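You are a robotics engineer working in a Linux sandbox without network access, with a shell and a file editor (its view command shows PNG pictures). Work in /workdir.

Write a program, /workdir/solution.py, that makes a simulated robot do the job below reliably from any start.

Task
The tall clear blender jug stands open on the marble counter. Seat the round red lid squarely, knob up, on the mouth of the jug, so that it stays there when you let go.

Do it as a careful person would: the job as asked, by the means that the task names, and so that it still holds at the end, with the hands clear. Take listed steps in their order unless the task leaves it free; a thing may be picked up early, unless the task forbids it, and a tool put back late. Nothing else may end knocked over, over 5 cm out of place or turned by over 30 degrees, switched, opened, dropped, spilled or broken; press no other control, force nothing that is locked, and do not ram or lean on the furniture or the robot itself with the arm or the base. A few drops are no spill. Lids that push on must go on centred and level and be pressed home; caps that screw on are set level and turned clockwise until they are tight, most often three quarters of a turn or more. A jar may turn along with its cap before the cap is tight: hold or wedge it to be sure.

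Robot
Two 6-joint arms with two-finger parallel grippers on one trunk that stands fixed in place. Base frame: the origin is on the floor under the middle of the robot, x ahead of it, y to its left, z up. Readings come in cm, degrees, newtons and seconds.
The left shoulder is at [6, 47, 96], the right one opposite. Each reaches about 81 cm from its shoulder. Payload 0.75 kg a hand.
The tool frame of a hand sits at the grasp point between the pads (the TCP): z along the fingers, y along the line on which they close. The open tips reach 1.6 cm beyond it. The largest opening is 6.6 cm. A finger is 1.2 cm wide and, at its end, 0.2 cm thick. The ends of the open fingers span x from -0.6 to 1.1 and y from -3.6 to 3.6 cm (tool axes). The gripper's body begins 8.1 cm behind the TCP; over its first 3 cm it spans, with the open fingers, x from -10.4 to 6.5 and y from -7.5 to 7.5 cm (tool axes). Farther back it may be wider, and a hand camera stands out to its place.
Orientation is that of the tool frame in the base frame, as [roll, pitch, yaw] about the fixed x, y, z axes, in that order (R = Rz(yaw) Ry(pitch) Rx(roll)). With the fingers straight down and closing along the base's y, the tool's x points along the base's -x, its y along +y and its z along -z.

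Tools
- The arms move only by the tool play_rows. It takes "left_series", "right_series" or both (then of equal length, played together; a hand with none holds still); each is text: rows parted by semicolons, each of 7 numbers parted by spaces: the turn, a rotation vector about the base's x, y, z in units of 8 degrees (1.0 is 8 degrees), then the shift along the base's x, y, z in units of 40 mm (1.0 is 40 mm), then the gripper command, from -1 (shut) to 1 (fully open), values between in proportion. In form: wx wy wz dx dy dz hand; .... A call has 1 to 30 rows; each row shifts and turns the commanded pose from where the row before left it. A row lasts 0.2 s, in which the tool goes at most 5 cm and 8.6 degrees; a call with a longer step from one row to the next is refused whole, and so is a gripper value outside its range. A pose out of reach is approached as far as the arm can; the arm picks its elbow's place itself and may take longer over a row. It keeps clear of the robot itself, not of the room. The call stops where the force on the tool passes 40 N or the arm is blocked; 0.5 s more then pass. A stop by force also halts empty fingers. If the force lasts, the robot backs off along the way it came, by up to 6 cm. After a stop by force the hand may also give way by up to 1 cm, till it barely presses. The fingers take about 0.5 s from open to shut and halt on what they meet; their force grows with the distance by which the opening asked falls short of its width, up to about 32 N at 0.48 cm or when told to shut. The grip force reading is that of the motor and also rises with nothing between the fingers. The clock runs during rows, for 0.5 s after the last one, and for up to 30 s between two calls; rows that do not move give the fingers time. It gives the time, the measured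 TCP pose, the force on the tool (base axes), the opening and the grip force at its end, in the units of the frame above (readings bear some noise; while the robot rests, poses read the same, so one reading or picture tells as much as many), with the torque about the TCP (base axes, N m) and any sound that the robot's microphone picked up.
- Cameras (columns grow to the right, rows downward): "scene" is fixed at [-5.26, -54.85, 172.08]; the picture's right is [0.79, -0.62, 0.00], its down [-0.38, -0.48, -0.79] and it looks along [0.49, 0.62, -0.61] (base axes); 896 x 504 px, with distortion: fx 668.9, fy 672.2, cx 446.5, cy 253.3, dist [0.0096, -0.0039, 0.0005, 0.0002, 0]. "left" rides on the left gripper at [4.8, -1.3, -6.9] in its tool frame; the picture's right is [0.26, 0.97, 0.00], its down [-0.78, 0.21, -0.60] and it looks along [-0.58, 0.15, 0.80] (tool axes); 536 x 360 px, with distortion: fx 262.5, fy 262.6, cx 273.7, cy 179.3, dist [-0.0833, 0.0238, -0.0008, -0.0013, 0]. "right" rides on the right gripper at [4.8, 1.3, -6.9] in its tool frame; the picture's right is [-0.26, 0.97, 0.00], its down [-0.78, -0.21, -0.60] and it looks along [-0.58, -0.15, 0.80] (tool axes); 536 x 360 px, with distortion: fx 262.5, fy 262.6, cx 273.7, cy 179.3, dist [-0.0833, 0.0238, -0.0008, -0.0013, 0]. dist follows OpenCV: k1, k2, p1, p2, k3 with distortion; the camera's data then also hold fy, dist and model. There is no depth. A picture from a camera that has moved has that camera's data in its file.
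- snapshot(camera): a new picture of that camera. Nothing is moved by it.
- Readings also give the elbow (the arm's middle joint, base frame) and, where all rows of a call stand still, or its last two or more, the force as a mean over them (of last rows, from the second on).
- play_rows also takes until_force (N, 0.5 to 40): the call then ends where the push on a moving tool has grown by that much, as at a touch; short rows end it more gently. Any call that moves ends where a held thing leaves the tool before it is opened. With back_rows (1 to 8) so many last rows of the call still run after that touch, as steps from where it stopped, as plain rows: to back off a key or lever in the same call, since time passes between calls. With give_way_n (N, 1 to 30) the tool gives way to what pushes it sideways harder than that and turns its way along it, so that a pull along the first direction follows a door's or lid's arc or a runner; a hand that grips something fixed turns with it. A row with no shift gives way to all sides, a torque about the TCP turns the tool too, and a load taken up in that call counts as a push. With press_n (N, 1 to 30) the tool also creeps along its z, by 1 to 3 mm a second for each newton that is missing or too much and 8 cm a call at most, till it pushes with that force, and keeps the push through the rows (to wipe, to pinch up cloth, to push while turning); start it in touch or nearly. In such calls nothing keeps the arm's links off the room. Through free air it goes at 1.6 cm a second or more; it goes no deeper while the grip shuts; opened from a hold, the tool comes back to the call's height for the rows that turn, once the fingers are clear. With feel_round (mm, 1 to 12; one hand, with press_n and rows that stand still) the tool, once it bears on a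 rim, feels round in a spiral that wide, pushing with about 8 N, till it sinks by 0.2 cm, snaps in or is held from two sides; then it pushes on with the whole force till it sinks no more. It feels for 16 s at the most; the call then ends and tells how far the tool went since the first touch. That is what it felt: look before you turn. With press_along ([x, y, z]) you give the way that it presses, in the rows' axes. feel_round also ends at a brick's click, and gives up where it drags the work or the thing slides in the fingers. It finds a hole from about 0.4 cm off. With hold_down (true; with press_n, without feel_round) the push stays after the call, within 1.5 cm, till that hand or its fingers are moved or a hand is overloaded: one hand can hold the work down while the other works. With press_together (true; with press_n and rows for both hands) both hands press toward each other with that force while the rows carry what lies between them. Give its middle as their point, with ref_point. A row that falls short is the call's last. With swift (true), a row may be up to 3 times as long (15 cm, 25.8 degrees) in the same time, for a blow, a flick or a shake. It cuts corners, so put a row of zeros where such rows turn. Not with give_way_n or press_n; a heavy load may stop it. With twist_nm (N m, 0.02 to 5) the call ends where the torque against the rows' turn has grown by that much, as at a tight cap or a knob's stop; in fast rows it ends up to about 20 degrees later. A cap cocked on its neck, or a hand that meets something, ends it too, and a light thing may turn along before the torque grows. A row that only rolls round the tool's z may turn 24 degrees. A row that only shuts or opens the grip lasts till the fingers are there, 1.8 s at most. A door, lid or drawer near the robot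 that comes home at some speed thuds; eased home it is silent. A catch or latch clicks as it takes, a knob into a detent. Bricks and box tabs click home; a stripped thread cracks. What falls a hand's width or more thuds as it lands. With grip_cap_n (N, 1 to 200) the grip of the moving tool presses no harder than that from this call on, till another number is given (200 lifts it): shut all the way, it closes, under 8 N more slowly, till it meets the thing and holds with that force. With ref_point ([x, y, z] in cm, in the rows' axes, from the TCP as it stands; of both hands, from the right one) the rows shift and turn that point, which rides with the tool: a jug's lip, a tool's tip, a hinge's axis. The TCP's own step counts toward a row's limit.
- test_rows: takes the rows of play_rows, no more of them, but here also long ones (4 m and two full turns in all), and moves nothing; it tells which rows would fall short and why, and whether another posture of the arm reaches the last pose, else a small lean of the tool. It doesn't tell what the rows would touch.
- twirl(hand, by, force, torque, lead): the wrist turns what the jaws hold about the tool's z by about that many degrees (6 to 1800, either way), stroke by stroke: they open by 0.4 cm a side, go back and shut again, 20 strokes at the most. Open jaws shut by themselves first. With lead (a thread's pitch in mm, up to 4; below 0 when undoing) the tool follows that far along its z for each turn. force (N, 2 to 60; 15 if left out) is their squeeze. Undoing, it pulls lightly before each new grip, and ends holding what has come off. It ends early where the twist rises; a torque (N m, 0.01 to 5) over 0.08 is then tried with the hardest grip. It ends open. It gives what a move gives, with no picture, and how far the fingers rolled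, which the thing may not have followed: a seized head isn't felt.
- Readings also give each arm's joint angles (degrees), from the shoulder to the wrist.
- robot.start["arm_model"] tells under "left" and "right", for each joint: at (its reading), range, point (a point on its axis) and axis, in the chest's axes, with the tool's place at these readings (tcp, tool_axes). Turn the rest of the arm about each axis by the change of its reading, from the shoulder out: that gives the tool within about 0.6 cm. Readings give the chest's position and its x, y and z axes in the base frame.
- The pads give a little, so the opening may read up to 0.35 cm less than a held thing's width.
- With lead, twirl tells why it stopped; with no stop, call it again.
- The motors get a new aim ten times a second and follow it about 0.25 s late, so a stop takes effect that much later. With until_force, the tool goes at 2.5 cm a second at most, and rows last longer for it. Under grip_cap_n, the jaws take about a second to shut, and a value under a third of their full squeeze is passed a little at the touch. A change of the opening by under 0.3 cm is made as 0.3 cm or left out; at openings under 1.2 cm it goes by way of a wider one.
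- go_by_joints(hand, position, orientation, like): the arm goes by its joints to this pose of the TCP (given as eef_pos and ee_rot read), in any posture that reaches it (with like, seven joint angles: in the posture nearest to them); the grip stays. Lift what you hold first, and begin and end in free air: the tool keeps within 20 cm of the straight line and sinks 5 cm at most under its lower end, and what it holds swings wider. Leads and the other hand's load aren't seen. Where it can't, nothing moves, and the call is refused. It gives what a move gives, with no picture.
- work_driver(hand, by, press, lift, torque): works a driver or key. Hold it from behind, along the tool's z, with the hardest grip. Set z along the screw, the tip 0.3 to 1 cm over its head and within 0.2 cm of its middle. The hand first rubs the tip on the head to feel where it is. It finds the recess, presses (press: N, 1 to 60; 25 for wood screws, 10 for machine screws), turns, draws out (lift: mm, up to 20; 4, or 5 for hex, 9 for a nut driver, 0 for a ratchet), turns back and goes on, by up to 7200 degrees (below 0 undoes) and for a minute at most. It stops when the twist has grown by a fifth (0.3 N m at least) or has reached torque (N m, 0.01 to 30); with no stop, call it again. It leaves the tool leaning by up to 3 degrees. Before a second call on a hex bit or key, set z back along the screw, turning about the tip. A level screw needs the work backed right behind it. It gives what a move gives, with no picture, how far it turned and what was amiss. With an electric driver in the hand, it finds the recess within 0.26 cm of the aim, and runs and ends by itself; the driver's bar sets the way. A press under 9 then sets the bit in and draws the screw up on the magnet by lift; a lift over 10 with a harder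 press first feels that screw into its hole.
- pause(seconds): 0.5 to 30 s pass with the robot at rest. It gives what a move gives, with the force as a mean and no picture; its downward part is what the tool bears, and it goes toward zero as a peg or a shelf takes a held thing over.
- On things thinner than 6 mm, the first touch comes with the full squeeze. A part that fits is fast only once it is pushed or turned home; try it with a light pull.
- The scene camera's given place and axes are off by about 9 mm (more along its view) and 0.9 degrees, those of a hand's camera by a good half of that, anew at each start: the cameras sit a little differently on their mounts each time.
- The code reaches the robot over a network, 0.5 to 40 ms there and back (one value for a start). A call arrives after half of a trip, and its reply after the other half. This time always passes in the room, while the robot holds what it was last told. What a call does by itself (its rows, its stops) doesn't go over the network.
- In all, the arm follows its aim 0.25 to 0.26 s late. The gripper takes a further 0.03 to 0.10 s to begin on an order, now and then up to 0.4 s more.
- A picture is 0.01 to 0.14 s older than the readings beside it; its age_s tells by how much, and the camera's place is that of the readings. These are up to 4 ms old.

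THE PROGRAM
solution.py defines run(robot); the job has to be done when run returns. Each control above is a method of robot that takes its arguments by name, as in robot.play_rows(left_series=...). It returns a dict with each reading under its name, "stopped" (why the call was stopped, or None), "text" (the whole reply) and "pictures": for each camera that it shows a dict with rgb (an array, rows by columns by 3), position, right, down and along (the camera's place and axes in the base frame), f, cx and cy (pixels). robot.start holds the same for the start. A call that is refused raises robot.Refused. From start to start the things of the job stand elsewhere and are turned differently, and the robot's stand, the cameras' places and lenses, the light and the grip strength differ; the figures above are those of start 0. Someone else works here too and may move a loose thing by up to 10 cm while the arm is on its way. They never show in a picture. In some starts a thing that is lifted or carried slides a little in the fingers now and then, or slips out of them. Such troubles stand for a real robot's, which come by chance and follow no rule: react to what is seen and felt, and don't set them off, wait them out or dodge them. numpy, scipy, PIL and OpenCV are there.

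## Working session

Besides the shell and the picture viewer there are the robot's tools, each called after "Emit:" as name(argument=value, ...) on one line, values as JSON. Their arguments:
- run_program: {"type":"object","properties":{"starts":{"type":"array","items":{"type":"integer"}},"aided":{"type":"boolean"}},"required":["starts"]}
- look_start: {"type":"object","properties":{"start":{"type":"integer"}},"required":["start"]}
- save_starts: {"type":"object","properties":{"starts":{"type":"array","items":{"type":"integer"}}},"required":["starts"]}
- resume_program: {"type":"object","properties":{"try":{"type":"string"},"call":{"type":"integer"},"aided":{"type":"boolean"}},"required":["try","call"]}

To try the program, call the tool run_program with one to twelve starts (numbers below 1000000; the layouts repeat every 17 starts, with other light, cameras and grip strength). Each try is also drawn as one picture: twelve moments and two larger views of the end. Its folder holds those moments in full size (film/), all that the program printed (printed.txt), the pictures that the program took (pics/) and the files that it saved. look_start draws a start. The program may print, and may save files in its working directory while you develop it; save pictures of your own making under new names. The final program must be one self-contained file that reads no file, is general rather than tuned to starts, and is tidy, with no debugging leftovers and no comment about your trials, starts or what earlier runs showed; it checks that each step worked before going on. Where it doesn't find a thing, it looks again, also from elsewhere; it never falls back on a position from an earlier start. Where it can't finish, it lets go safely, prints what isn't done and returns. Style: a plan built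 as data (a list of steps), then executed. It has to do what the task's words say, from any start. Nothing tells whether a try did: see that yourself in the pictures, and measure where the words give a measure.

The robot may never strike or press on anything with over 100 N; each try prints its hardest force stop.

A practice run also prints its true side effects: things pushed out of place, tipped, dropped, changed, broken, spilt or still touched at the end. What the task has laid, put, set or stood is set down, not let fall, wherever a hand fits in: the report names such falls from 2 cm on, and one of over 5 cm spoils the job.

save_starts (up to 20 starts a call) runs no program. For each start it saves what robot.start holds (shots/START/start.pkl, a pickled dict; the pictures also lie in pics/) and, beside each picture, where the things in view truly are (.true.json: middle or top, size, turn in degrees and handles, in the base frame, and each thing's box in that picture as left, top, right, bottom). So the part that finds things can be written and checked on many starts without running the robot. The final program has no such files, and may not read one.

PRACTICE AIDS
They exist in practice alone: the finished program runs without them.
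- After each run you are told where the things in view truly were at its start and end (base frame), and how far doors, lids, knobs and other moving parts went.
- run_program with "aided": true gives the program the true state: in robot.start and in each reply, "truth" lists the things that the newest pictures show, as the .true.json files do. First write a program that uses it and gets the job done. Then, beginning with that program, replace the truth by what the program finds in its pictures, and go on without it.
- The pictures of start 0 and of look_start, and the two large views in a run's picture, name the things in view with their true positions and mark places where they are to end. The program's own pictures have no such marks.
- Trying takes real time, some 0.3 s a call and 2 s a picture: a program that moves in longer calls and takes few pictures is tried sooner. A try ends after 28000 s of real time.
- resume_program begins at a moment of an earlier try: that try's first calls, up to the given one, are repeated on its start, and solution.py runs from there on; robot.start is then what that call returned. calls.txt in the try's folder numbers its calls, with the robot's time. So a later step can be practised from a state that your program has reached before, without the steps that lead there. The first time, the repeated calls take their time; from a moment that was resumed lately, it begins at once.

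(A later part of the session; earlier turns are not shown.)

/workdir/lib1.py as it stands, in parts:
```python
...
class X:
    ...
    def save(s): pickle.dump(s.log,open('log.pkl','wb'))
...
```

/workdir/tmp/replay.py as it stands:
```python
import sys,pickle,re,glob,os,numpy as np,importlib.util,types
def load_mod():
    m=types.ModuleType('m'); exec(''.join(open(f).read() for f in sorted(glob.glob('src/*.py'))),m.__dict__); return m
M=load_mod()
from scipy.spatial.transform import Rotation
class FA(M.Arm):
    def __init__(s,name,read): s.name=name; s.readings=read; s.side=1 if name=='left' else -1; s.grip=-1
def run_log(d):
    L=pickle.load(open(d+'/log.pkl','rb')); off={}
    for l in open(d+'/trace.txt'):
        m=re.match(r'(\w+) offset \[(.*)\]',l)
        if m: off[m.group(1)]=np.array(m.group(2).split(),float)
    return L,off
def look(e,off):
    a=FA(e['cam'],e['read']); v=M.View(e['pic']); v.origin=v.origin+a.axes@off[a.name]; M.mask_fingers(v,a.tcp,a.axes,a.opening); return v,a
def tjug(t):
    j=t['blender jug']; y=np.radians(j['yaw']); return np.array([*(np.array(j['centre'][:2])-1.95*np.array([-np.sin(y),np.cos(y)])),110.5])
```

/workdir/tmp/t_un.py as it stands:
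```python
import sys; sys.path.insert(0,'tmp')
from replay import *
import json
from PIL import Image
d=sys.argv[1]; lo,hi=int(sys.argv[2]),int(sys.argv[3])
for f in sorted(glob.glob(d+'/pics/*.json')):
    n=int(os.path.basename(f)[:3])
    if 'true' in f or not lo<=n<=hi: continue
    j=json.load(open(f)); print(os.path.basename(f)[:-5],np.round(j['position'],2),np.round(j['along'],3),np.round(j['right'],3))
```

```bash
cd /workdir && ls runs/028_start202/pics | grep png | tr '\n' ' '; python3 tmp/t_un.py runs/028_start202 150 330 | cut -c1-75
```

```text
000_left.png 000_right.png 000_scene.png 003_right.png 008_left.png 012_left.png 016_right.png 018_right.png 022_right.png 024_right.png 032_right.png 035_right.png 037_right.png 040_right.png 042_right.png 044_right.png 056_right.png 060_left.png 062_left.png 065_left.png 075_scene.png 077_left.png 081_right.png 083_right.png 087_right.png 089_right.png 097_right.png 102_right.png 105_right.png 107_right.png 109_right.png 111_right.png 113_right.png 115_right.png 118_right.png 130_right.png 134_left.png 136_left.png 138_left.png 146_left.png 153_left.png 161_left.png 166_left.png 168_left.png 171_left.png 173_left.png 175_left.png 177_left.png 179_left.png 182_left.png 189_left.png 191_left.png 193_left.png 202_scene.png 204_left.png 206_left.png 208_left.png 211_left.png 219_left.png 221_left.png 224_left.png 226_left.png 228_left.png 230_left.png 232_left.png 234_left.png 236_left.png 240_left.png 243_left.png 245_left.png 248_left.png 250_left.png 253_left.png 256_left.png 258_left.png 262_left.png 265_left.png 268_left.png 277_scene.png 279_left.png 281_left.png 283_left.png 290_left.png 297_left.png 299_left.png 301_left.png 303_left.png 306_left.png 308_left.png 310_left.png 312_left.png 315_right.png 326_left.png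 328_left.png 330_left.png 339_left.png 342_scene.png 344_right.png 347_left.png 350_left.png 354_left.png 356_left.png 358_left.png 360_left.png 368_left.png 372_left.png 374_left.png 376_left.png 378_left.png 380_left.png 382_left.png 385_right.png 386_right.png 388_right.png 393_right.png 397_right.png 433_right.png 434_left.png 436_left.png 437_right.png 438_right.png 442_right.png 444_right.png 446_right.png 475_right.png 153_left [37.36 -5.87 94.04] [ 0.938 -0.334  0.091] [ 0.346  0.918 -0.193]
161_left [37.5  -5.88 93.69] [ 0.94  -0.32   0.122] [ 0.34   0.915 -0.219]
166_left [37.34 -5.92 92.84] [ 0.938 -0.321  0.13 ] [ 0.343  0.911 -0.227]
168_left [37.35 -5.93 92.84] [ 0.937 -0.323  0.131] [ 0.345  0.91  -0.228]
171_left [37.31 -5.79 94.37] [ 0.939 -0.331  0.091] [ 0.343  0.92  -0.191]
173_left [36.   -9.95 99.97] [ 0.98  -0.153  0.124] [ 0.177  0.96  -0.217]
175_left [ 36.29  -8.49 103.81] [ 0.936 -0.339  0.098] [ 0.352  0.915 -0.19
177_left [ 38.72  -4.05 115.7 ] [ 0.66  -0.744  0.107] [ 0.745  0.628 -0.22
179_left [ 39.95  -0.52 118.41] [ 0.709 -0.7    0.084] [ 0.698  0.68  -0.22
182_left [ 39.34  14.94 121.4 ] [ 0.833 -0.546  0.089] [ 0.551  0.803 -0.22
189_left [ 39.01  15.37 113.54] [ 0.831 -0.542  0.127] [ 0.556  0.798 -0.23
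191_left [ 38.94  15.43 113.  ] [ 0.832 -0.54   0.126] [ 0.554  0.799 -0.23
193_left [ 38.94  15.46 113.  ] [ 0.832 -0.54   0.126] [ 0.554  0.8   -0.23
202_scene [  5.81 -50.89 183.76] [ 0.337  0.474 -0.813] [ 0.815 -0.58   0. 
204_left [ 26.22  26.97 123.55] [ 0.814 -0.546 -0.198] [ 0.515  0.837 -0.18
206_left [ 30.66  24.47 123.79] [ 0.816 -0.545 -0.192] [ 0.517  0.837 -0.17
208_left [ 36.4   18.95 119.09] [ 0.816 -0.545 -0.194] [ 0.517  0.837 -0.17
211_left [ 39.66  15.31 116.97] [ 0.816 -0.546 -0.19 ] [ 0.519  0.836 -0.17
219_left [ 39.67  15.28 115.93] [ 0.817 -0.546 -0.184] [ 0.518  0.836 -0.18
221_left [ 39.44  15.49 115.92] [ 0.818 -0.546 -0.182] [ 0.518  0.836 -0.18
224_left [ 39.24  15.76 115.94] [ 0.818 -0.546 -0.18 ] [ 0.517  0.836 -0.18
226_left [ 39.06  15.91 115.95] [ 0.818 -0.546 -0.18 ] [ 0.517  0.836 -0.18
228_left [ 38.8   16.14 115.96] [ 0.818 -0.546 -0.181] [ 0.517  0.836 -0.18
230_left [ 38.63  16.35 115.98] [ 0.818 -0.545 -0.182] [ 0.516  0.836 -0.18
232_left [ 38.41  16.52 116.  ] [ 0.818 -0.545 -0.183] [ 0.516  0.837 -0.18
234_left [ 38.27  16.66 116.  ] [ 0.818 -0.545 -0.184] [ 0.516  0.836 -0.18
236_left [ 38.09  16.81 116.01] [ 0.818 -0.545 -0.184] [ 0.516  0.836 -0.18
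240_left [ 37.88  17.02 116.  ] [ 0.818 -0.545 -0.184] [ 0.516  0.837 -0.18
243_left [ 37.69  17.26 115.96] [ 0.818 -0.545 -0.185] [ 0.516  0.836 -0.18
245_left [ 37.58  17.42 115.98] [ 0.818 -0.545 -0.186] [ 0.515  0.837 -0.18
248_left [ 37.39  17.63 115.96] [ 0.818 -0.545 -0.186] [ 0.515  0.837 -0.18
250_left [ 37.19  17.82 115.94] [ 0.818 -0.544 -0.187] [ 0.515  0.837 -0.18
253_left [ 37.    18.03 115.96] [ 0.818 -0.544 -0.188] [ 0.514  0.837 -0.18
256_left [ 36.8   18.34 115.92] [ 0.818 -0.544 -0.189] [ 0.514  0.838 -0.18
258_left [ 36.63  18.57 115.89] [ 0.818 -0.543 -0.189] [ 0.514  0.838 -0.18
262_left [ 36.47  18.86 115.87] [ 0.818 -0.543 -0.189] [ 0.513  0.838 -0.18
265_left [ 36.36  19.2  115.82] [ 0.818 -0.543 -0.19 ] [ 0.513  0.838 -0.18
268_left [ 36.03  19.49 115.81] [ 0.817 -0.543 -0.192] [ 0.513  0.838 -0.18
277_scene [  5.81 -50.89 183.76] [ 0.337  0.474 -0.813] [ 0.815 -0.58   0. 
279_left [ 25.59  27.09 123.94] [ 0.813 -0.55  -0.19 ] [ 0.522  0.834 -0.17
281_left [ 30.23  24.47 123.49] [ 0.814 -0.549 -0.191] [ 0.521  0.834 -0.18
283_left [ 36.04  19.18 119.17] [ 0.812 -0.55  -0.194] [ 0.522  0.834 -0.18
290_left [ 39.31  15.42 116.85] [ 0.813 -0.55  -0.193] [ 0.522  0.834 -0.17
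297_left [ 39.27  15.45 116.03] [ 0.813 -0.55  -0.194] [ 0.521  0.834 -0.18
299_left [ 39.09  15.6  116.02] [ 0.813 -0.55  -0.192] [ 0.521  0.834 -0.18
301_left [ 38.95  15.78 116.02] [ 0.813 -0.549 -0.193] [ 0.52   0.834 -0.18
303_left [ 38.79  15.95 116.03] [ 0.813 -0.549 -0.193] [ 0.52   0.834 -0.18
306_left [ 38.61  16.19 116.06] [ 0.813 -0.548 -0.195] [ 0.519  0.835 -0.18
308_left [ 38.57  16.33 116.11] [ 0.813 -0.549 -0.192] [ 0.522  0.834 -0.17
310_left [ 38.27  16.7  121.38] [ 0.813 -0.552 -0.184] [ 0.525  0.833 -0.17
312_left [ 37.48  16.34 121.33] [ 0.812 -0.546 -0.206] [ 0.519  0.837 -0.17
315_right [ 28.97  -7.24 119.79] [ 0.658  0.72  -0.22 ] [-0.7    0.692  0.1
326_left [ 28.26  24.74 124.55] [ 0.813 -0.548 -0.196] [ 0.522  0.836 -0.17
328_left [  2.94   9.26 125.89] [ 0.624 -0.76  -0.183] [ 0.741  0.65  -0.16
330_left [ 3.53  8.67 93.78] [ 0.629 -0.757 -0.175] [ 0.737  0.653 -0.175]
```

```bash
cd /workdir && python3 - <<'EOF'
from PIL import Image, ImageDraw
names=['211_left','221_left','243_left','268_left','290_left','308_left','310_left','312_left','315_right']
W=Image.new('RGB',(536*3,360*3))
for i,n in enumerate(names):
    im=Image.open(f'runs/028_start202/pics/{n}.png').convert('RGB'); ImageDraw.Draw(im).text((5,5),n,fill=(255,255,0)); W.paste(im,(i%3*536,i//3*360))
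W.save('tmp/m.png')
EOF
```

```text
(no output)
```

View /workdir/tmp/m.png

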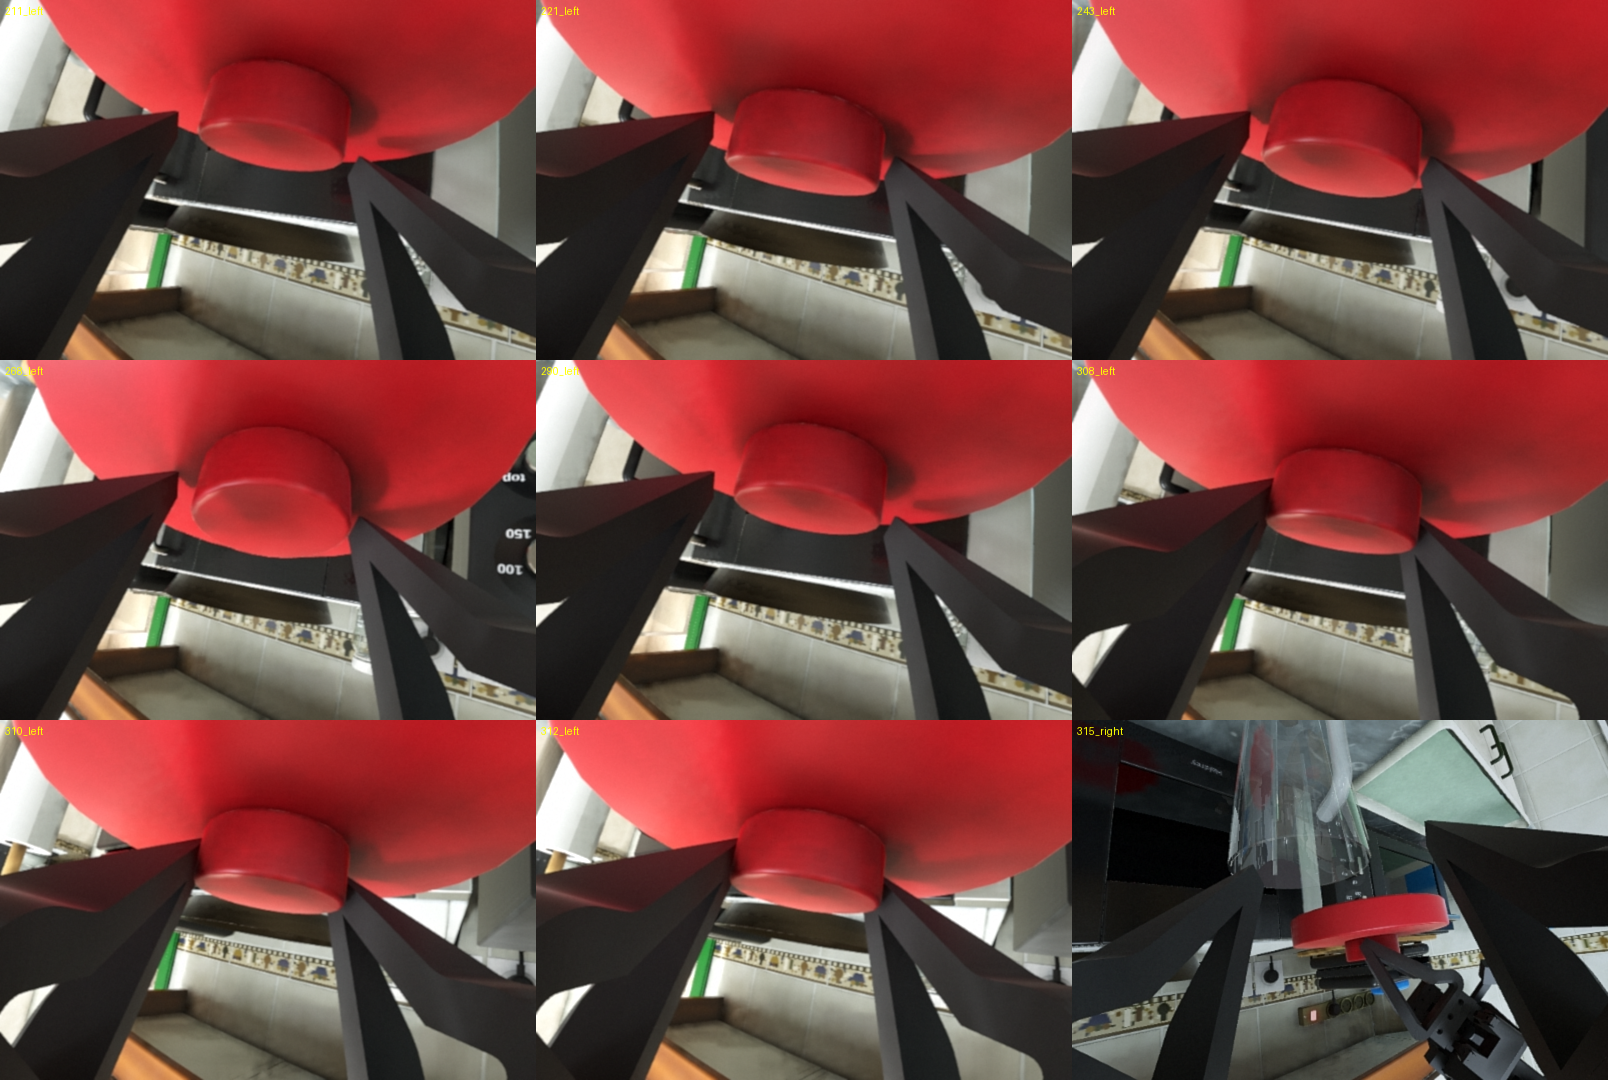

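```bash
cd /workdir && md5sum solution.py tmp/final_v27.py && wc -l src/* && cat src/a_head* src/b_geom* src/c_fingers*
```

```text
3c6e77afb2bde48fe55d18909f7ffe58  solution.py
3c6e77afb2bde48fe55d18909f7ffe58  tmp/final_v27.py
   66 src/a_head.py
  100 src/b_geom.py
   56 src/c_fingers.py
  112 src/d_lid.py
  120 src/e_jug.py
  132 src/f_arm.py
  460 src/g_job.py
 1046 total
"""Seat the red lid on the blender jug and press it home.

One hand takes the lid by its knob and carries it to the jug, over the counter wherever its reach
allows. The other hand's camera watches lid and rim in one picture, so that the errors of the
arms' readings drop out, and the lid is pressed until it is heard to snap home.
Lengths are in cm, angles in degrees and places in the base frame, unless said otherwise.
"""
from itertools import product

import cv2
import numpy as np
from scipy.ndimage import map_coordinates, maximum_filter
from scipy.optimize import least_squares, minimize
from scipy.spatial.transform import Rotation

UP, STILL = np.array([0.0, 0.0, 1.0]), np.zeros(3)
OPEN, SHUT = 1.0, -1.0

# The things.
LID_RADIUS, LID_THICKNESS = 6.87, 2.2
KNOB_RADIUS, KNOB_TOP = 2.3, 4.0
JUG_HEIGHT, TAPER = 20.5, 0.09
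RIM_RADIUS, WALL_RADIUS = 6.5, 6.6              # the middle of the rim and its outer edge

# The room.
COUNTER_Z, DECK_Z = 90.0, 83.3
RIM_Z = COUNTER_Z + JUG_HEIGHT
SUPPORTS = (COUNTER_Z, DECK_Z, RIM_Z)           # what the lid may rest on
DECK_FRONT_X, FARTHEST_X, WIDEST_Y = 21.0, 62.0, 45.0
DECK_SPOT = np.array([9.0, 2.0, DECK_Z])
OVER_COUNTER = np.array([41.0, 6.0, RIM_Z])     # the middle of the region that is searched for the rim
CLEAR_OF_JUG = 19.5                             # how far from the jug's axis the lid passes its handle
HOVER = 6.0                                     # a height over the rim at which the lid does not hide it

# The hands (tool axes) and their reach.
TIP_FRONT, TIP_BACK, TIP_Z = 1.0, -0.12, 1.65   # the corners of a fingertip
PAD = np.array([0.45, 0.0, 0.85])               # the middle of the gripping pads
WRIST_TO_TCP, STEEPEST_TILT = 20.0, 62
EASY_STRETCH, LONG_STRETCH, FULL_STRETCH = 58.0, 60.0, 61.5     # from the shoulder to the wrist
SHALLOW_GRIP = 0.55                             # the fingertips' height over the top of a held lid
WIDEST_HEADING = 44                             # more from the side, an arm sweeps what stands on the counter
WATCH_HEADING, WATCH_TILT = 20, 42
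WATCH_SPOT = np.array([-6.6, 1.7, 16.3])        # where the rim shows between the fingers

# How far the lid's pose may differ from what is expected (centre, slopes).
ANYWHERE = np.array([30, 30, 3, 0.1, 0.1])
IN_OTHER_HAND = np.array([3, 3, 2, 0.1, 0.1])
IN_OWN_HAND = np.array([0.3, 0.3, 1, 0.04, 0.04])

# Seeing the clear jug: the line directions told apart, the least step in colour, and scores of an outline.
DIRECTIONS, FAINTEST_EDGE = 16, 4
CHANCE, FAINT_JUG, CLEAR_JUG = 0.25, 0.38, 0.5

# Places to look from, for the left hand (x, y, z, inward heading, tilt); the right mirrors them.
LOOKOUTS = ((18, 14, 127, 25, 42), (16, 10, 124, 12, 22), (10, 4, 108, 40, 5))
# The way to the knob (distance short of it, height over the lid, tolerance).
GRASP_STAGES = ((13, 7.5, 2.5), (5, 3.2, 0.6), (0, 1.1, 0.3), (0, 0.08, 0.22))
# The way down to the jug (gap over the rim, tolerance).
CENTRING_STAGES = ((3.6, 0.6), (2.0, 0.25))
# The points aimed at, one after another, along and across the watching hand's line of sight.
AIMS = ((0, 0), (0, 0), (0, 0.28), (0, -0.28), (0.28, 0), (-0.28, 0),
        (0.28, 0.3), (-0.28, -0.3), (-0.28, 0.3), (0.28, -0.3))
# A press goes by steps of the command; the wrist would yield by PRESS_TURN at each.
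PRESS_STEP, PRESS_TURN, PRESS_DEPTH = 0.35, 0.55, 9.0
ROUNDS = 8


# ------------------------------------------------------------------ geometry

def unit(v):
    return v / np.maximum(np.linalg.norm(v, axis=-1, keepdims=True), 1e-9)


def flat(v):
    """The horizontal part of a vector."""
    return np.asarray(v, float) * [1, 1, 0]


def turn_between(a, b):
    """The least rotation that takes direction a to direction b."""
    a, b = unit(a), unit(b)
    normal = np.cross(a, b)
    return Rotation.from_rotvec(unit(normal) * np.arctan2(np.linalg.norm(normal), a @ b)).as_matrix()


def degrees_between(a, b):
    return np.degrees(np.arccos(np.clip(unit(a) @ unit(b), -1, 1)))


def axis_of(pose):
    """A round thing's pose is five numbers: its centre and the two slopes of its axis."""
    return unit(np.concatenate([pose[..., 3:], np.ones_like(pose[..., :1])], -1))


def round_pose(centre, axis=UP):
    return np.r_[centre, axis[:2] / axis[2]]


def spokes(pose, angles):
    """Unit vectors across a round thing's axis; angle 0 is about the base's x."""
    axis = axis_of(pose)
    first = unit(np.cross([0.0, 1.0, 0.0], axis))[..., None, :]
    second = np.cross(axis[..., None, :], first)
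    return np.cos(angles)[..., None] * first + np.sin(angles)[..., None] * second


def ring(pose, radius, height, count=48):
    angles = np.arange(count) * 2 * np.pi / count
    return (pose[..., :3] + height * axis_of(pose))[..., None, :] + radius * spokes(pose, angles)


def sample(image, pixels):
    return map_coordinates(image, [pixels[..., 1], pixels[..., 0]], order=1, mode="nearest")


def blurred(image, sigma):
    return cv2.GaussianBlur(np.asarray(image, np.float32), (0, 0), sigma)


class View:
    """A picture with its camera; `hidden` marks the pixels that the fingers may cover."""

    def __init__(self, picture):
        self.rgb = np.asarray(picture["rgb"], np.float32)
        self.origin = np.array(picture["position"], float)
        self.axes = np.array([picture[name] for name in ("right", "down", "along")], float)
        self.focal = np.array([picture["f"], picture.get("fy", picture["f"])], float)
        self.middle = np.array([picture["cx"], picture["cy"]], float)
        self.dist = np.array(picture.get("dist", np.zeros(5)), float)
        self.size = np.array(self.rgb.shape[1::-1])
        self.hidden = np.zeros(self.rgb.shape[:2], np.uint8)

    def to_plane(self, points):
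        """Points on the camera's undistorted picture plane, at distance 1."""
        local = (points - self.origin) @ self.axes.T
        return local[..., :2] / np.maximum(local[..., 2:], 0.3)

    def project(self, points):
        x, y = np.moveaxis(self.to_plane(points), -1, 0)
        k1, k2, p1, p2, k3 = self.dist
        r2 = np.minimum(x * x + y * y, 3.0)
        gain = 1 + r2 * (k1 + r2 * (k2 + r2 * k3))
        u = x * gain + 2 * p1 * x * y + p2 * (r2 + 2 * x * x)
        v = y * gain + 2 * p2 * x * y + p1 * (r2 + 2 * y * y)
        return np.stack([u, v], -1) * self.focal + self.middle

    def undistort(self, pixels):
        bent = ((pixels - self.middle) / self.focal).reshape(-1, 1, 2)
        until = (cv2.TERM_CRITERIA_COUNT, 20, 0)
        return cv2.undistortPointsIter(bent, np.eye(3), self.dist, None, None, until).reshape(-1, 2)

    def rays(self, pixels):
        plane = self.undistort(pixels)
        return unit(np.c_[plane, np.ones(len(plane))] @ self.axes)

    def curve(self, points, tangents):
        """The pixels of points on a curve and the curve's normals there."""
        pixels = self.project(points)
        along = unit(self.project(points + 0.01 * tangents) - pixels)
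        return pixels, along[..., ::-1] * [1, -1]

    def shows(self, pixels, margin=3):
        inside = np.all((pixels >= margin) & (pixels < self.size - margin), -1)
        u, v = np.moveaxis(np.clip(pixels, 0, self.size - 1).astype(int), -1, 0)
        return inside & (self.hidden[v, u] == 0)


# --------------------------------------------------------- seeing the fingers

def finger_corners(opening, side):
    """A finger's two tip corners, each with the way its edge runs back (tool axes)."""
    y = side * opening / 2
    return (np.array([TIP_FRONT, y, TIP_Z]), np.array([0.195, 0.34 * side, -1.0]),
            np.array([TIP_BACK, y, TIP_Z]), np.array([-0.17, 0.0, -1.0]))


def finger_outline(opening):
    points, tangents = [], []
    for side in (1, -1):
        front, outer, back, inner = finger_corners(opening, side)
        edges = ((front, 2.2 * outer, 1, 14), (back, 2.6 * inner, -1, 14), (front, back - front, -1, 6))
        for corner, edge, sense, count in edges:
            points.append(corner + np.linspace(0.1, 0.95, count)[:, None] * edge)
            tangents.append(np.tile(sense * side * unit(edge), (count, 1)))
    return np.vstack(points), np.vstack(tangents)


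def camera_offset(shots):
    """How far a hand's camera sits from its nominal place (tool axes), from where its
    dark fingers show. A shot is (view, TCP, tool axes, opening)."""
    shades = [blurred(np.log(view.rgb.max(2) + 15), 1.0) for view, *_ in shots]

    def contrast(offset, reach):
        total = 0
        for (view, tcp, axes, opening), shade in zip(shots, shades):
            points, tangents = finger_outline(opening)
            pixels, normals = view.curve(tcp + (points - offset[..., None, :]) @ axes.T, tangents @ axes.T)
            step = sample(shade, pixels + reach * normals) - sample(shade, pixels - reach * normals)
            total = total + np.tanh(step / 0.7).mean(-1)
        return total / len(shots)

    view, _, axes, _ = shots[0]
    across, deep = np.arange(-1.4, 1.41, 0.12), np.arange(-1.5, 1.51, 0.3)
    grid = np.stack(np.meshgrid(across, across, deep), -1).reshape(-1, 3) @ view.axes @ axes
    offset = grid[contrast(grid, 4).argmax()]
    for reach in (3, 1.5):
        simplex = offset + np.vstack([np.zeros(3), 0.1 * np.eye(3)])
        offset = minimize(lambda x: -contrast(x, reach), offset, method="Nelder-Mead",
                          options={"initial_simplex": simplex, "xatol": 0.005}).x
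    return offset


def mask_fingers(view, tcp, axes, opening):
    for side in (1, -1):
        front, outer, back, inner = finger_corners(opening, side)
        outer, inner = outer + [0.08, 0.1 * side, 0], inner - [0.1, 0, 0]
        lengths = np.linspace(0, 7.5, 16)[:, None]
        border = np.vstack([front + lengths * outer, (back + lengths * inner)[::-1]])
        polygon = np.round(view.project(tcp + border @ axes.T)).astype(np.int32)
        cv2.fillPoly(view.hidden, [polygon], 1)
    view.hidden = cv2.dilate(view.hidden, np.ones((9, 9), np.uint8))
```

```bash
cd /workdir && cat src/g_job*
```

```text
# -------------------------------------------------------------------- the job

def way_to_knob(arm, lid, back, clearance):
    """The shift that puts the pads `back` short of the knob's axis and the fingertips `clearance`
    over the lid's top. The resting lid tells which way is truly up."""
    level = turn_between(axis_of(lid), UP)
    axes = level @ arm.axes
    lowest = min((axes @ finger_corners(arm.opening, side)[0])[2] for side in (1, -1))
    top = level @ (lid[:3] + LID_THICKNESS * axis_of(lid) - arm.tcp)
    return top - flat(axes @ PAD) - back * unit(flat(axes[:, 2])) + (clearance - lowest) * UP


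def stretch_to_lid(arm, centre, tilt=STEEPEST_TILT, heading=None):
    """How far an arm must stretch to hold the lid at a place; unless told, the hand is in line with it."""
    return arm.stretch(centre + KNOB_TOP * UP, hand_axes(arm.heading_to(centre) if heading is None else heading, tilt))


def straightest_heading(arm, centre):
    """The heading nearest to straight ahead with which an arm can hold the lid at a place."""
    for heading in np.linspace(0, arm.heading_to(centre), 28):
        if stretch_to_lid(arm, centre, heading=heading) < EASY_STRETCH + 1:
            break
    return heading


class Job:
    """The steps of the job and what is known so far. One arm places the lid, while the other
    one watches the rim from the side."""

    def __init__(self, robot):
        self.robot = robot
        readings = dict(robot.start)
        self.arms = [Arm(robot, readings, name) for name in ("right", "left")]
        self.lid = self.jug = None      # the lid's pose and the rim's centre, to a few centimetres
        self.seen_together = False      # whether these two come from one picture
        self.rim = None                 # the rim's exact pose, as the watching hand sees it
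        self.clear_points = None        # the points of the jug's outline that showed clearly then
        self.rim_plane = None           # the pose of a lid that lay loose on the rim, in the same view
        self.in_hand = None             # the held lid's centre and axis in the tool's axes
        self.knob_width = None          # the fingers' opening when they last took the knob
        self.pressed_home = False

    # ---- finding things

    def calibrate(self, arm):
        """Learn how the hand's camera sits from its view of the fingers, before two backdrops."""
        shots = [arm.shot(self.robot.start["pictures"][arm.name])]
        arm.move(np.array([16, 42 * arm.side, 116]))
        arm.move(np.array([15, 22 * arm.side, 106]), hand_axes(-10 * arm.side, 5))
        shots.append(arm.shot())
        arm.camera_offset = camera_offset(shots)
        self.rest(arm)

    def rest(self, arm):
        arm.move(np.array([11, 28 * arm.side, 112]), hand_axes(-40 * arm.side, 25))

    def views(self, scene):
        """Views of the counter from one place after another, each with whether a hand took it."""
        yield View(scene or self.robot.snapshot(camera="scene")["pictures"]["scene"]), False
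        for x, y, z, heading, tilt in LOOKOUTS:
            for arm in self.arms:
                arm.move(np.array([x, y * arm.side, z]), hand_axes(-heading * arm.side, tilt))
                view = arm.look()
                self.rest(arm)
                yield view, True

    def survey(self, scene=None):
        """Find the lid and the jug. A faint sighting of the jug counts only where another agrees,
        and so does one by the distant scene camera once something has gone wrong."""
        sightings = [] if self.rim is None else [self.jug]
        lid = jug = None
        for view, by_hand in self.views(scene):
            self.seen_together = lid is None and jug is None
            pose = see_lid(view, least_overlap=0.6) if lid is None else None
            if pose is not None:
                support = DECK_Z if pose[0] < DECK_FRONT_X else RIM_Z if pose[2] > COUNTER_Z + 10 else COUNTER_Z
                lid = np.r_[(pose if by_hand else onto_plane(view, pose, support * UP))[:2], support]
                if support == RIM_Z:
                    jug = lid
            if jug is None:
                spread = np.array([16, 24, 3.5, 0.11, 0.11] if by_hand else [18, 26, 1.5, 0, 0])
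                rim, score = search_jug(view, round_pose(OVER_COUNTER), spread, 400000 if by_hand else 100000, 10)
                place = np.r_[rim[:2], RIM_Z] if by_hand else onto_plane(view, rim, RIM_Z * UP)
                seen_before = any(np.linalg.norm(place - other) < 4.5 for other in sightings)
                if (score > FAINT_JUG and seen_before) or (score > CLEAR_JUG and (by_hand or self.jug is None)):
                    jug = place
                elif score > FAINT_JUG:
                    sightings.append(place)
            if lid is not None and jug is not None:
                self.lid, self.jug = round_pose(lid), jug
                return
        raise Setback(f"the {'lid' if lid is None else 'jug'} is nowhere in sight")

    def find_rim(self, watcher):
        """Measure the rim; tells how far it lies from where the jug was thought to be."""
        view, before, score = watcher.look(), self.jug, 0
        mask_lid(view)
        if self.rim is not None:
            rim, score = search_jug(view, self.rim, np.array([1, 1, 0.4, 0.02, 0.02]), 10000)
        if score < CLEAR_JUG:
            rim, score = search_jug(view, round_pose(self.jug), np.array([12, 12, 3.5, 0.11, 0.11]), 200000)
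        if score < (FAINT_JUG + 0.06 if np.linalg.norm(rim[:3] - before) < 3 else CLEAR_JUG):
            raise Setback("the jug is not where it was")
        self.rim = fit_rim(view, rim)
        self.jug = np.r_[self.rim[:2], RIM_Z]
        support, shown = outline_support(view, line_maps(view), self.rim, 64, 24)
        self.clear_points = shown & (support > 0.55)
        return np.linalg.norm(self.jug - before)

    def watching_post(self, watcher):
        """Where the whole rim shows between the watching hand's fingers, as far as the arm gets there."""
        for heading in (-WATCH_HEADING * watcher.side, watcher.heading_to(self.jug)):
            axes = hand_axes(heading, WATCH_TILT)
            post = self.jug - axes @ (WATCH_SPOT * [1, watcher.side, 1])
            if watcher.stretch(post, axes) < EASY_STRETCH:
                break
        while watcher.stretch(post, axes) > EASY_STRETCH:
            post = post - 0.5 * unit(flat(axes[:, 2])) - 0.1 * UP
        return post, axes

    def watch_jug(self, watcher):
        for _ in range(4):
            self.rim = self.rim_plane = None
            watcher.move(*self.watching_post(watcher))
            if self.find_rim(watcher) < 2.5:
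                return
        raise Setback("the jug does not keep still")

    def near_and_far(self):
        """The arm on the lid's side of the jug, and the other one."""
        return sorted(self.arms, key=lambda arm: arm.side * (self.jug[1] - self.lid[1]))

    def measure_jug(self):
        """Measure the jug from close by. A lid that was seen beside it shares the error of that sighting."""
        if self.lid[2] != RIM_Z:
            sighted = self.jug
            self.watch_jug(self.near_and_far()[1])
            if self.seen_together and self.lid[2] == COUNTER_Z and np.linalg.norm(self.jug - sighted) < 5.5:
                self.lid[:3] += self.jug - sighted

    # ---- taking and carrying the lid

    def placing_tilt(self, placer):
        """The fingers lean forward just as far as the reach to the jug calls for."""
        tilts = range(44, STEEPEST_TILT, 2)
        return next((tilt for tilt in tilts if stretch_to_lid(placer, self.jug + 3.5 * UP, tilt) < EASY_STRETCH),
                    STEEPEST_TILT)

    def grasp_cost(self, place, arm, heading, tilt):
        """A good way to a lid at this place is within reach, keeps the arm off the jug and runs straight ahead."""
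        axes, knob = hand_axes(heading, tilt), place + KNOB_TOP * UP
        wrist = knob - WRIST_TO_TCP * axes[:, 2]
        hand = np.linspace(knob - 7 * unit(flat(axes[:, 2])), wrist, 5)
        room = np.linalg.norm(flat(np.vstack([hand, np.linspace(wrist, arm.shoulder, 12)]) - self.jug), axis=1).min()
        return (3 * max(arm.stretch(knob, axes) + 2 - EASY_STRETCH, 0) + max(18.5 - room, 0)
                + 0.2 * max(abs(heading - arm.heading_to(knob)) - 50, 0) + 0.04 * abs(heading) + 0.15 * tilt)

    def best_grasp(self, place, arms, tilts=range(40, STEEPEST_TILT, 4)):
        widest = WIDEST_HEADING if place[0] > DECK_FRONT_X else 2 * WIDEST_HEADING
        grasps = product(arms, range(-widest, widest + 1, 4), tilts)
        return min(grasps, key=lambda grasp: self.grasp_cost(place, *grasp))

    def take(self, arm, heading, tilt):
        axes = hand_axes(heading, tilt)
        arm.move(self.lid[:3] + 12 * UP - 16 * unit(flat(axes[:, 2])), axes)
        self.grip_knob(arm, self.lid, 0)
        self.lift(arm, [self.held_lid(arm)[:3] + 5 * UP])

    def grip_knob(self, arm, lid, stage):
        """Steer the open fingers round the knob by sight, from this stage of the way on, and shut them."""
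        for _ in range(24):
            before, lid = lid, see_lid(arm.look(), lid)
            if lid is None:
                raise Setback("the lid is not where it was")
            if np.linalg.norm(lid[:2] - before[:2]) > (2.5 if stage else 6):
                raise Setback("the lid has moved")
            back, clearance, tolerance = GRASP_STAGES[stage]
            if np.linalg.norm(way_to_knob(arm, lid, back, clearance) * [1, 1, 0.6]) < tolerance:
                stage += 1
                if stage == len(GRASP_STAGES):
                    break
                back, clearance, tolerance = GRASP_STAGES[stage]
            roll = np.degrees(axis_of(lid) @ arm.axes[:, 1]) if clearance > 1 else 0
            arm.nudge(way_to_knob(arm, lid, back, clearance), -roll * arm.forward, 0.6 * tolerance)
        else:
            raise Setback("the fingers do not get to the knob")
        arm.set_grip(SHUT)
        self.knob_width = arm.opening
        self.note_hold(arm, lid)
        self.check_hold(arm)
        if arm.opening < 2 * KNOB_RADIUS - 0.2:
            arm.set_grip(OPEN)
            raise Setback("the knob is not squarely between the fingers")

    def grip_is_shallow(self, arm):
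        """Whether the lid has slid so far down or out of the fingers that a further slide might lose it."""
        return way_to_knob(arm, self.held_lid(arm), 0, SHALLOW_GRIP)[2] < 0 or arm.opening < self.knob_width - 0.1

    def grip_anew(self, arm):
        """Take a deeper hold of a lid that bears on something."""
        arm.set_grip(OPEN)
        self.grip_knob(arm, self.held_lid(arm), len(GRASP_STAGES) - 1)

    def held_lid(self, arm):
        centre, axis = self.in_hand
        return round_pose(arm.tcp + arm.axes @ centre, arm.axes @ axis)

    def note_hold(self, arm, lid):
        self.in_hand = (lid[:3] - arm.tcp) @ arm.axes, axis_of(lid) @ arm.axes

    def check_hold(self, arm):
        """Feel that the lid is still in the fingers, and see how it sits there unless glare hides it."""
        if not arm.holding:
            raise Setback("the lid is not in the fingers")
        lid = see_lid(arm.look(), self.held_lid(arm), IN_OWN_HAND)
        if lid is not None:
            self.note_hold(arm, lid)

    def carry(self, arm, centre, heading=None):
        """Bring the held lid's centre to a place, keeping it level."""
        now = np.degrees(np.arctan2(arm.forward[1], arm.forward[0]))
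        turn = STILL if heading is None else (heading - now) * UP
        offset = Rotation.from_rotvec(turn, degrees=True).apply(self.held_lid(arm)[:3] - arm.tcp)
        arm.shift(centre - offset - arm.tcp, turn, pace=2)
        self.check_hold(arm)

    def lift(self, arm, places, headings=None):
        """Carry the lid through these places, of which the first is just over something to stand on.
        If it slides in the fingers on the way, it is set down there and gripped anew."""
        stations = list(zip(places, headings or [None] * len(places)))
        for tries_left in reversed(range(4)):
            for count, station in enumerate(stations):
                self.carry(arm, *station)
                if tries_left and self.grip_is_shallow(arm):
                    break
            else:
                return
            for station in reversed(stations[:count]):
                self.carry(arm, *station)
            arm.set_down()
            self.grip_anew(arm)

    def spot_by_jug(self, side):
        """A spot on the counter from which the lid can rise past the jug's handle and what stands behind."""
        return np.array([self.jug[0] - 3, self.jug[1] + CLEAR_OF_JUG * side, COUNTER_Z])

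    def raise_lid(self, arm, side):
        """Raise the lid on this side of the jug. The hand keeps off the jug by pointing as straight ahead
        as it can. With reach to spare, the lid stays a little farther from the jug and the counter's edge."""
        spot = self.spot_by_jug(side)
        if arm.side == side:
            beyond = self.held_lid(arm)[:3] - spot
            spot += [max(beyond[0] - 3, 0), side * np.clip(side * beyond[1], 0, 2.5), 0]
        places = [spot + height * UP for height in (4, 13, JUG_HEIGHT)]
        self.lift(arm, places, [straightest_heading(arm, place) for place in places])
        top = self.jug + 15 * unit(flat(spot - self.jug)) + HOVER * UP
        self.carry(arm, top, straightest_heading(arm, top))

    def hold_over_jug(self, placer):
        way = unit(flat(self.jug - placer.shoulder))
        self.lift(placer, [self.jug + HOVER * UP - 1.5 * way], [placer.heading_to(self.jug)])

    def put_down(self, arm, spot):
        self.carry(arm, spot + 4 * UP)
        arm.set_down()
        self.lid = round_pose([*self.held_lid(arm)[:2], spot[2]])
        self.let_go(arm)
        if see_lid(arm.look(), self.lid) is None:
            raise Setback("the lid is not where it was put")

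    def set_on_deck(self, arm):
        lid = self.held_lid(arm)[:3]
        spot = DECK_SPOT * [1, arm.side, 1]
        if lid[0] > DECK_FRONT_X:
            self.carry(arm, lid - 13 * arm.forward)
        self.carry(arm, np.r_[spot[:2], max(lid[2], DECK_Z + 5)], -60 * arm.side)
        self.put_down(arm, spot)
        arm.move(np.array([10, 14 * arm.side, 112]))

    def let_go(self, arm):
        arm.set_grip(OPEN)
        arm.nudge(4 * UP, tolerance=1)
        arm.shift(-9 * arm.forward)

    # ---- seating the lid

    def watch_lid(self, placer, watcher):
        """The watching hand's view and the held lid's pose in it."""
        view = watcher.look()
        lid = see_lid(view, self.held_lid(placer), IN_OTHER_HAND, 0.7) if placer.holding else None
        if lid is None:
            raise Setback("the lid does not show over the jug")
        return view, lid

    def mouth(self, view):
        """The pose that the lid is to take. Once known, the rim's plane corrects the rim's distance."""
        plane = self.rim_plane
        return self.rim if plane is None else np.r_[onto_plane(view, self.rim, plane[:3], axis_of(plane)), plane[3:]]

    def jug_unmoved(self, view):
        """Whether the jug's outline still shows where it did, as far as the lid leaves it in sight."""
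        mask_lid(view)
        support, shown = outline_support(view, line_maps(view), self.rim, 64, 24)
        marks = support[shown & self.clear_points]
        return len(marks) < 8 or marks.mean() > FAINT_JUG

    def lid_over_mouth(self, view, lid):
        """The lid's offset from the jug's mouth, and the turn that levels it."""
        mouth = self.mouth(view)
        turn = Rotation.from_matrix(turn_between(axis_of(lid), axis_of(mouth))).as_rotvec(degrees=True)
        return turn_between(axis_of(mouth), UP) @ (lid[:3] - mouth[:3]), turn

    def centre_over_mouth(self, placer, watcher, aim):
        """Steer the lid, level, to just over the point aimed at. Gives the way down to that point,
        or None if the jug has shifted meanwhile."""
        stage = 0
        for looks_left in reversed(range(10)):
            view, lid = self.watch_lid(placer, watcher)
            if not self.jug_unmoved(view):
                return None
            offset, turn = self.lid_over_mouth(view, lid)
            for gap, tolerance in CENTRING_STAGES[stage:]:
                miss = aim + gap * UP - offset
                if np.linalg.norm(miss * [1, 1, 0.3]) > tolerance or np.linalg.norm(turn) > 1 + tolerance:
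                    break
                stage += 1
            if stage == len(CENTRING_STAGES) or (stage > 0 and not looks_left):
                return aim - offset
            swing = np.cross(np.radians(turn), self.held_lid(placer)[:3] - placer.tcp)
            placer.nudge(miss - swing, turn, tolerance=0.6 * tolerance)
        raise Setback("the lid does not come to rest over the jug")

    def gauge_rim_plane(self, placer, watcher):
        _, lid = self.watch_lid(placer, watcher)
        up = axis_of(self.rim)
        if abs((lid[:3] - self.rim[:3]) @ up) < 0.8 and degrees_between(axis_of(lid), up) < 3:
            self.rim_plane = lid

    def seat(self, placer, watcher):
        """Centre the lid, set it down and press. It snaps home only where it is well centred;
        until then it is lifted off the rim and set down anew."""
        for along, across in AIMS:
            sight = unit(flat(self.jug - watcher.tcp))
            way_down = self.centre_over_mouth(placer, watcher, along * sight + across * np.cross(UP, sight))
            if way_down is not None:
                placer.lower(way_down + 0.1 * UP)
                self.pressed_home = placer.press()
                if self.pressed_home:
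                    return
                self.gauge_rim_plane(placer, watcher)
                self.check_hold(placer)
                if self.grip_is_shallow(placer):
                    self.grip_anew(placer)
            self.lift(placer, [flat(self.held_lid(placer)[:3]) + (RIM_Z + HOVER) * UP])
            if self.find_rim(watcher) > 3:
                raise Setback("the jug has moved")
        raise Setback("the lid does not snap home")

    def confirm(self, watcher):
        lid = see_lid(watcher.look(), self.rim)
        if (lid is None or np.linalg.norm(lid[:3] - self.rim[:3]) > 1
                or degrees_between(axis_of(lid), axis_of(self.rim)) > 4):
            raise Setback("the lid does not sit squarely on the jug")

    def clear_hands(self):
        """Set down whatever is held and draw both hands back."""
        for arm in sorted(self.arms, key=lambda arm: arm.holding):
            if arm.holding and not self.pressed_home:
                arm.nudge(3.5 * UP, tolerance=1)
                self.set_on_deck(arm)
            elif arm.tcp[0] > DECK_FRONT_X - 5 or arm.tcp[2] < 100 or arm.grip == SHUT:
                self.let_go(arm)
                arm.move(np.r_[arm.tcp[:2], max(arm.tcp[2], 104)])
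            self.rest(arm)

    # ---- the plan

    def way_of_near_arm(self, near):
        return [("take the lid", self.take, *self.best_grasp(self.lid[:3], [near], [self.placing_tilt(near)])),
                ("raise the lid", self.raise_lid, near, near.side)]

    def way_of_far_arm(self, near, far):
        """The far arm reaches across in front of the jug. If need be, the near arm first brings
        the lid within its reach."""
        spot = self.spot_by_jug(near.side)
        grasp, at_spot = (self.best_grasp(place, [far], [STEEPEST_TILT]) for place in (self.lid[:3], spot))
        steps = [("make room", self.rest, far)]
        if self.grasp_cost(self.lid[:3], *grasp) > self.grasp_cost(spot, *at_spot) + 1:
            grasp = at_spot
            steps += [("pick up the lid", self.take, *self.best_grasp(self.lid[:3], [near])),
                      ("set the lid down by the jug", self.put_down, near, spot),
                      ("make room", self.rest, near)]
        return steps + [("take the lid", self.take, *grasp), ("raise the lid", self.raise_lid, far, near.side)]

    def way_by_deck(self, placer):
        """The lid passes to the placing arm on the robot's deck, where both arms reach it."""
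        steps = [("make room", self.rest, arm) for arm in self.arms]
        if np.linalg.norm(self.lid[:3] - DECK_SPOT * [1, 0, 1]) > 8:
            fetcher, heading, tilt = self.best_grasp(self.lid[:3], self.arms)
            steps += [("pick up the lid", self.take, fetcher, heading, tilt),
                      ("set the lid on the deck", self.set_on_deck, fetcher),
                      ("make room", self.rest, fetcher)]
        places = [np.array([11, 9 * placer.side, z]) for z in (DECK_Z + 5, RIM_Z + HOVER)]
        return steps + [("take the lid", self.take, placer, -62 * placer.side, self.placing_tilt(placer)),
                        ("raise the lid", self.lift, placer, places)]

    def way_to_jug(self):
        """The arm that is to place the lid, and the steps after which it holds it higher than the jug."""
        near, far = self.near_and_far()
        handiest = min(self.arms, key=lambda arm: stretch_to_lid(arm, self.jug))
        near_stretch = stretch_to_lid(near, self.jug + 3.5 * UP)
        far_stretch = stretch_to_lid(far, self.spot_by_jug(near.side) + JUG_HEIGHT * UP)
        if self.lid[2] == RIM_Z:
            grasp = handiest, handiest.heading_to(self.jug), self.placing_tilt(handiest)
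            return handiest, [("take the lid", self.take, *grasp)]
        if self.lid[2] == DECK_Z or min(near_stretch, far_stretch) > FULL_STRETCH:
            return handiest, self.way_by_deck(handiest)
        if near_stretch < max(far_stretch, LONG_STRETCH):
            return near, self.way_of_near_arm(near)
        return far, self.way_of_far_arm(near, far)

    def plan(self):
        """The steps that are left, each as (what it is for, the step, its arguments)."""
        if self.pressed_home and self.lid[2] == RIM_Z:
            return []
        self.pressed_home = False
        placer, steps = self.way_to_jug()
        watcher = next(arm for arm in self.arms if arm is not placer)
        return steps + [("bring the lid over the jug", self.hold_over_jug, placer),
                        ("watch the jug's mouth", self.watch_jug, watcher),
                        ("seat the lid and press it home", self.seat, placer, watcher),
                        ("let go of the lid", self.let_go, placer),
                        ("check the lid", self.confirm, watcher),
                        ("clear the hands", self.rest, placer),
                        ("clear the hands", self.rest, watcher)]

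    def execute(self, steps):
        """Do the steps in their order; tells whether they all worked."""
        for purpose, step, *arguments in steps:
            try:
                step(*arguments)
            except (Setback, self.robot.Refused) as trouble:
                print(f"Could not {purpose}: {trouble}.")
                return False
        return True


def run(robot):
    job = Job(robot)
    measure = ("measure the jug", job.measure_jug)
    opening = [("calibrate a hand camera", job.calibrate, arm) for arm in job.arms]
    opening += [("find the lid and the jug", job.survey, robot.start["pictures"]["scene"]), measure]
    fresh_start = [("clear the hands", job.clear_hands), ("find the lid and the jug", job.survey), measure]
    for round_number in range(ROUNDS):
        if job.execute(fresh_start if round_number else opening) and job.execute(job.plan()):
            print("The lid is pressed home on the jug.")
            return
    job.execute(fresh_start[:1])
    print("Not done: the lid is not seated on the jug.")
```

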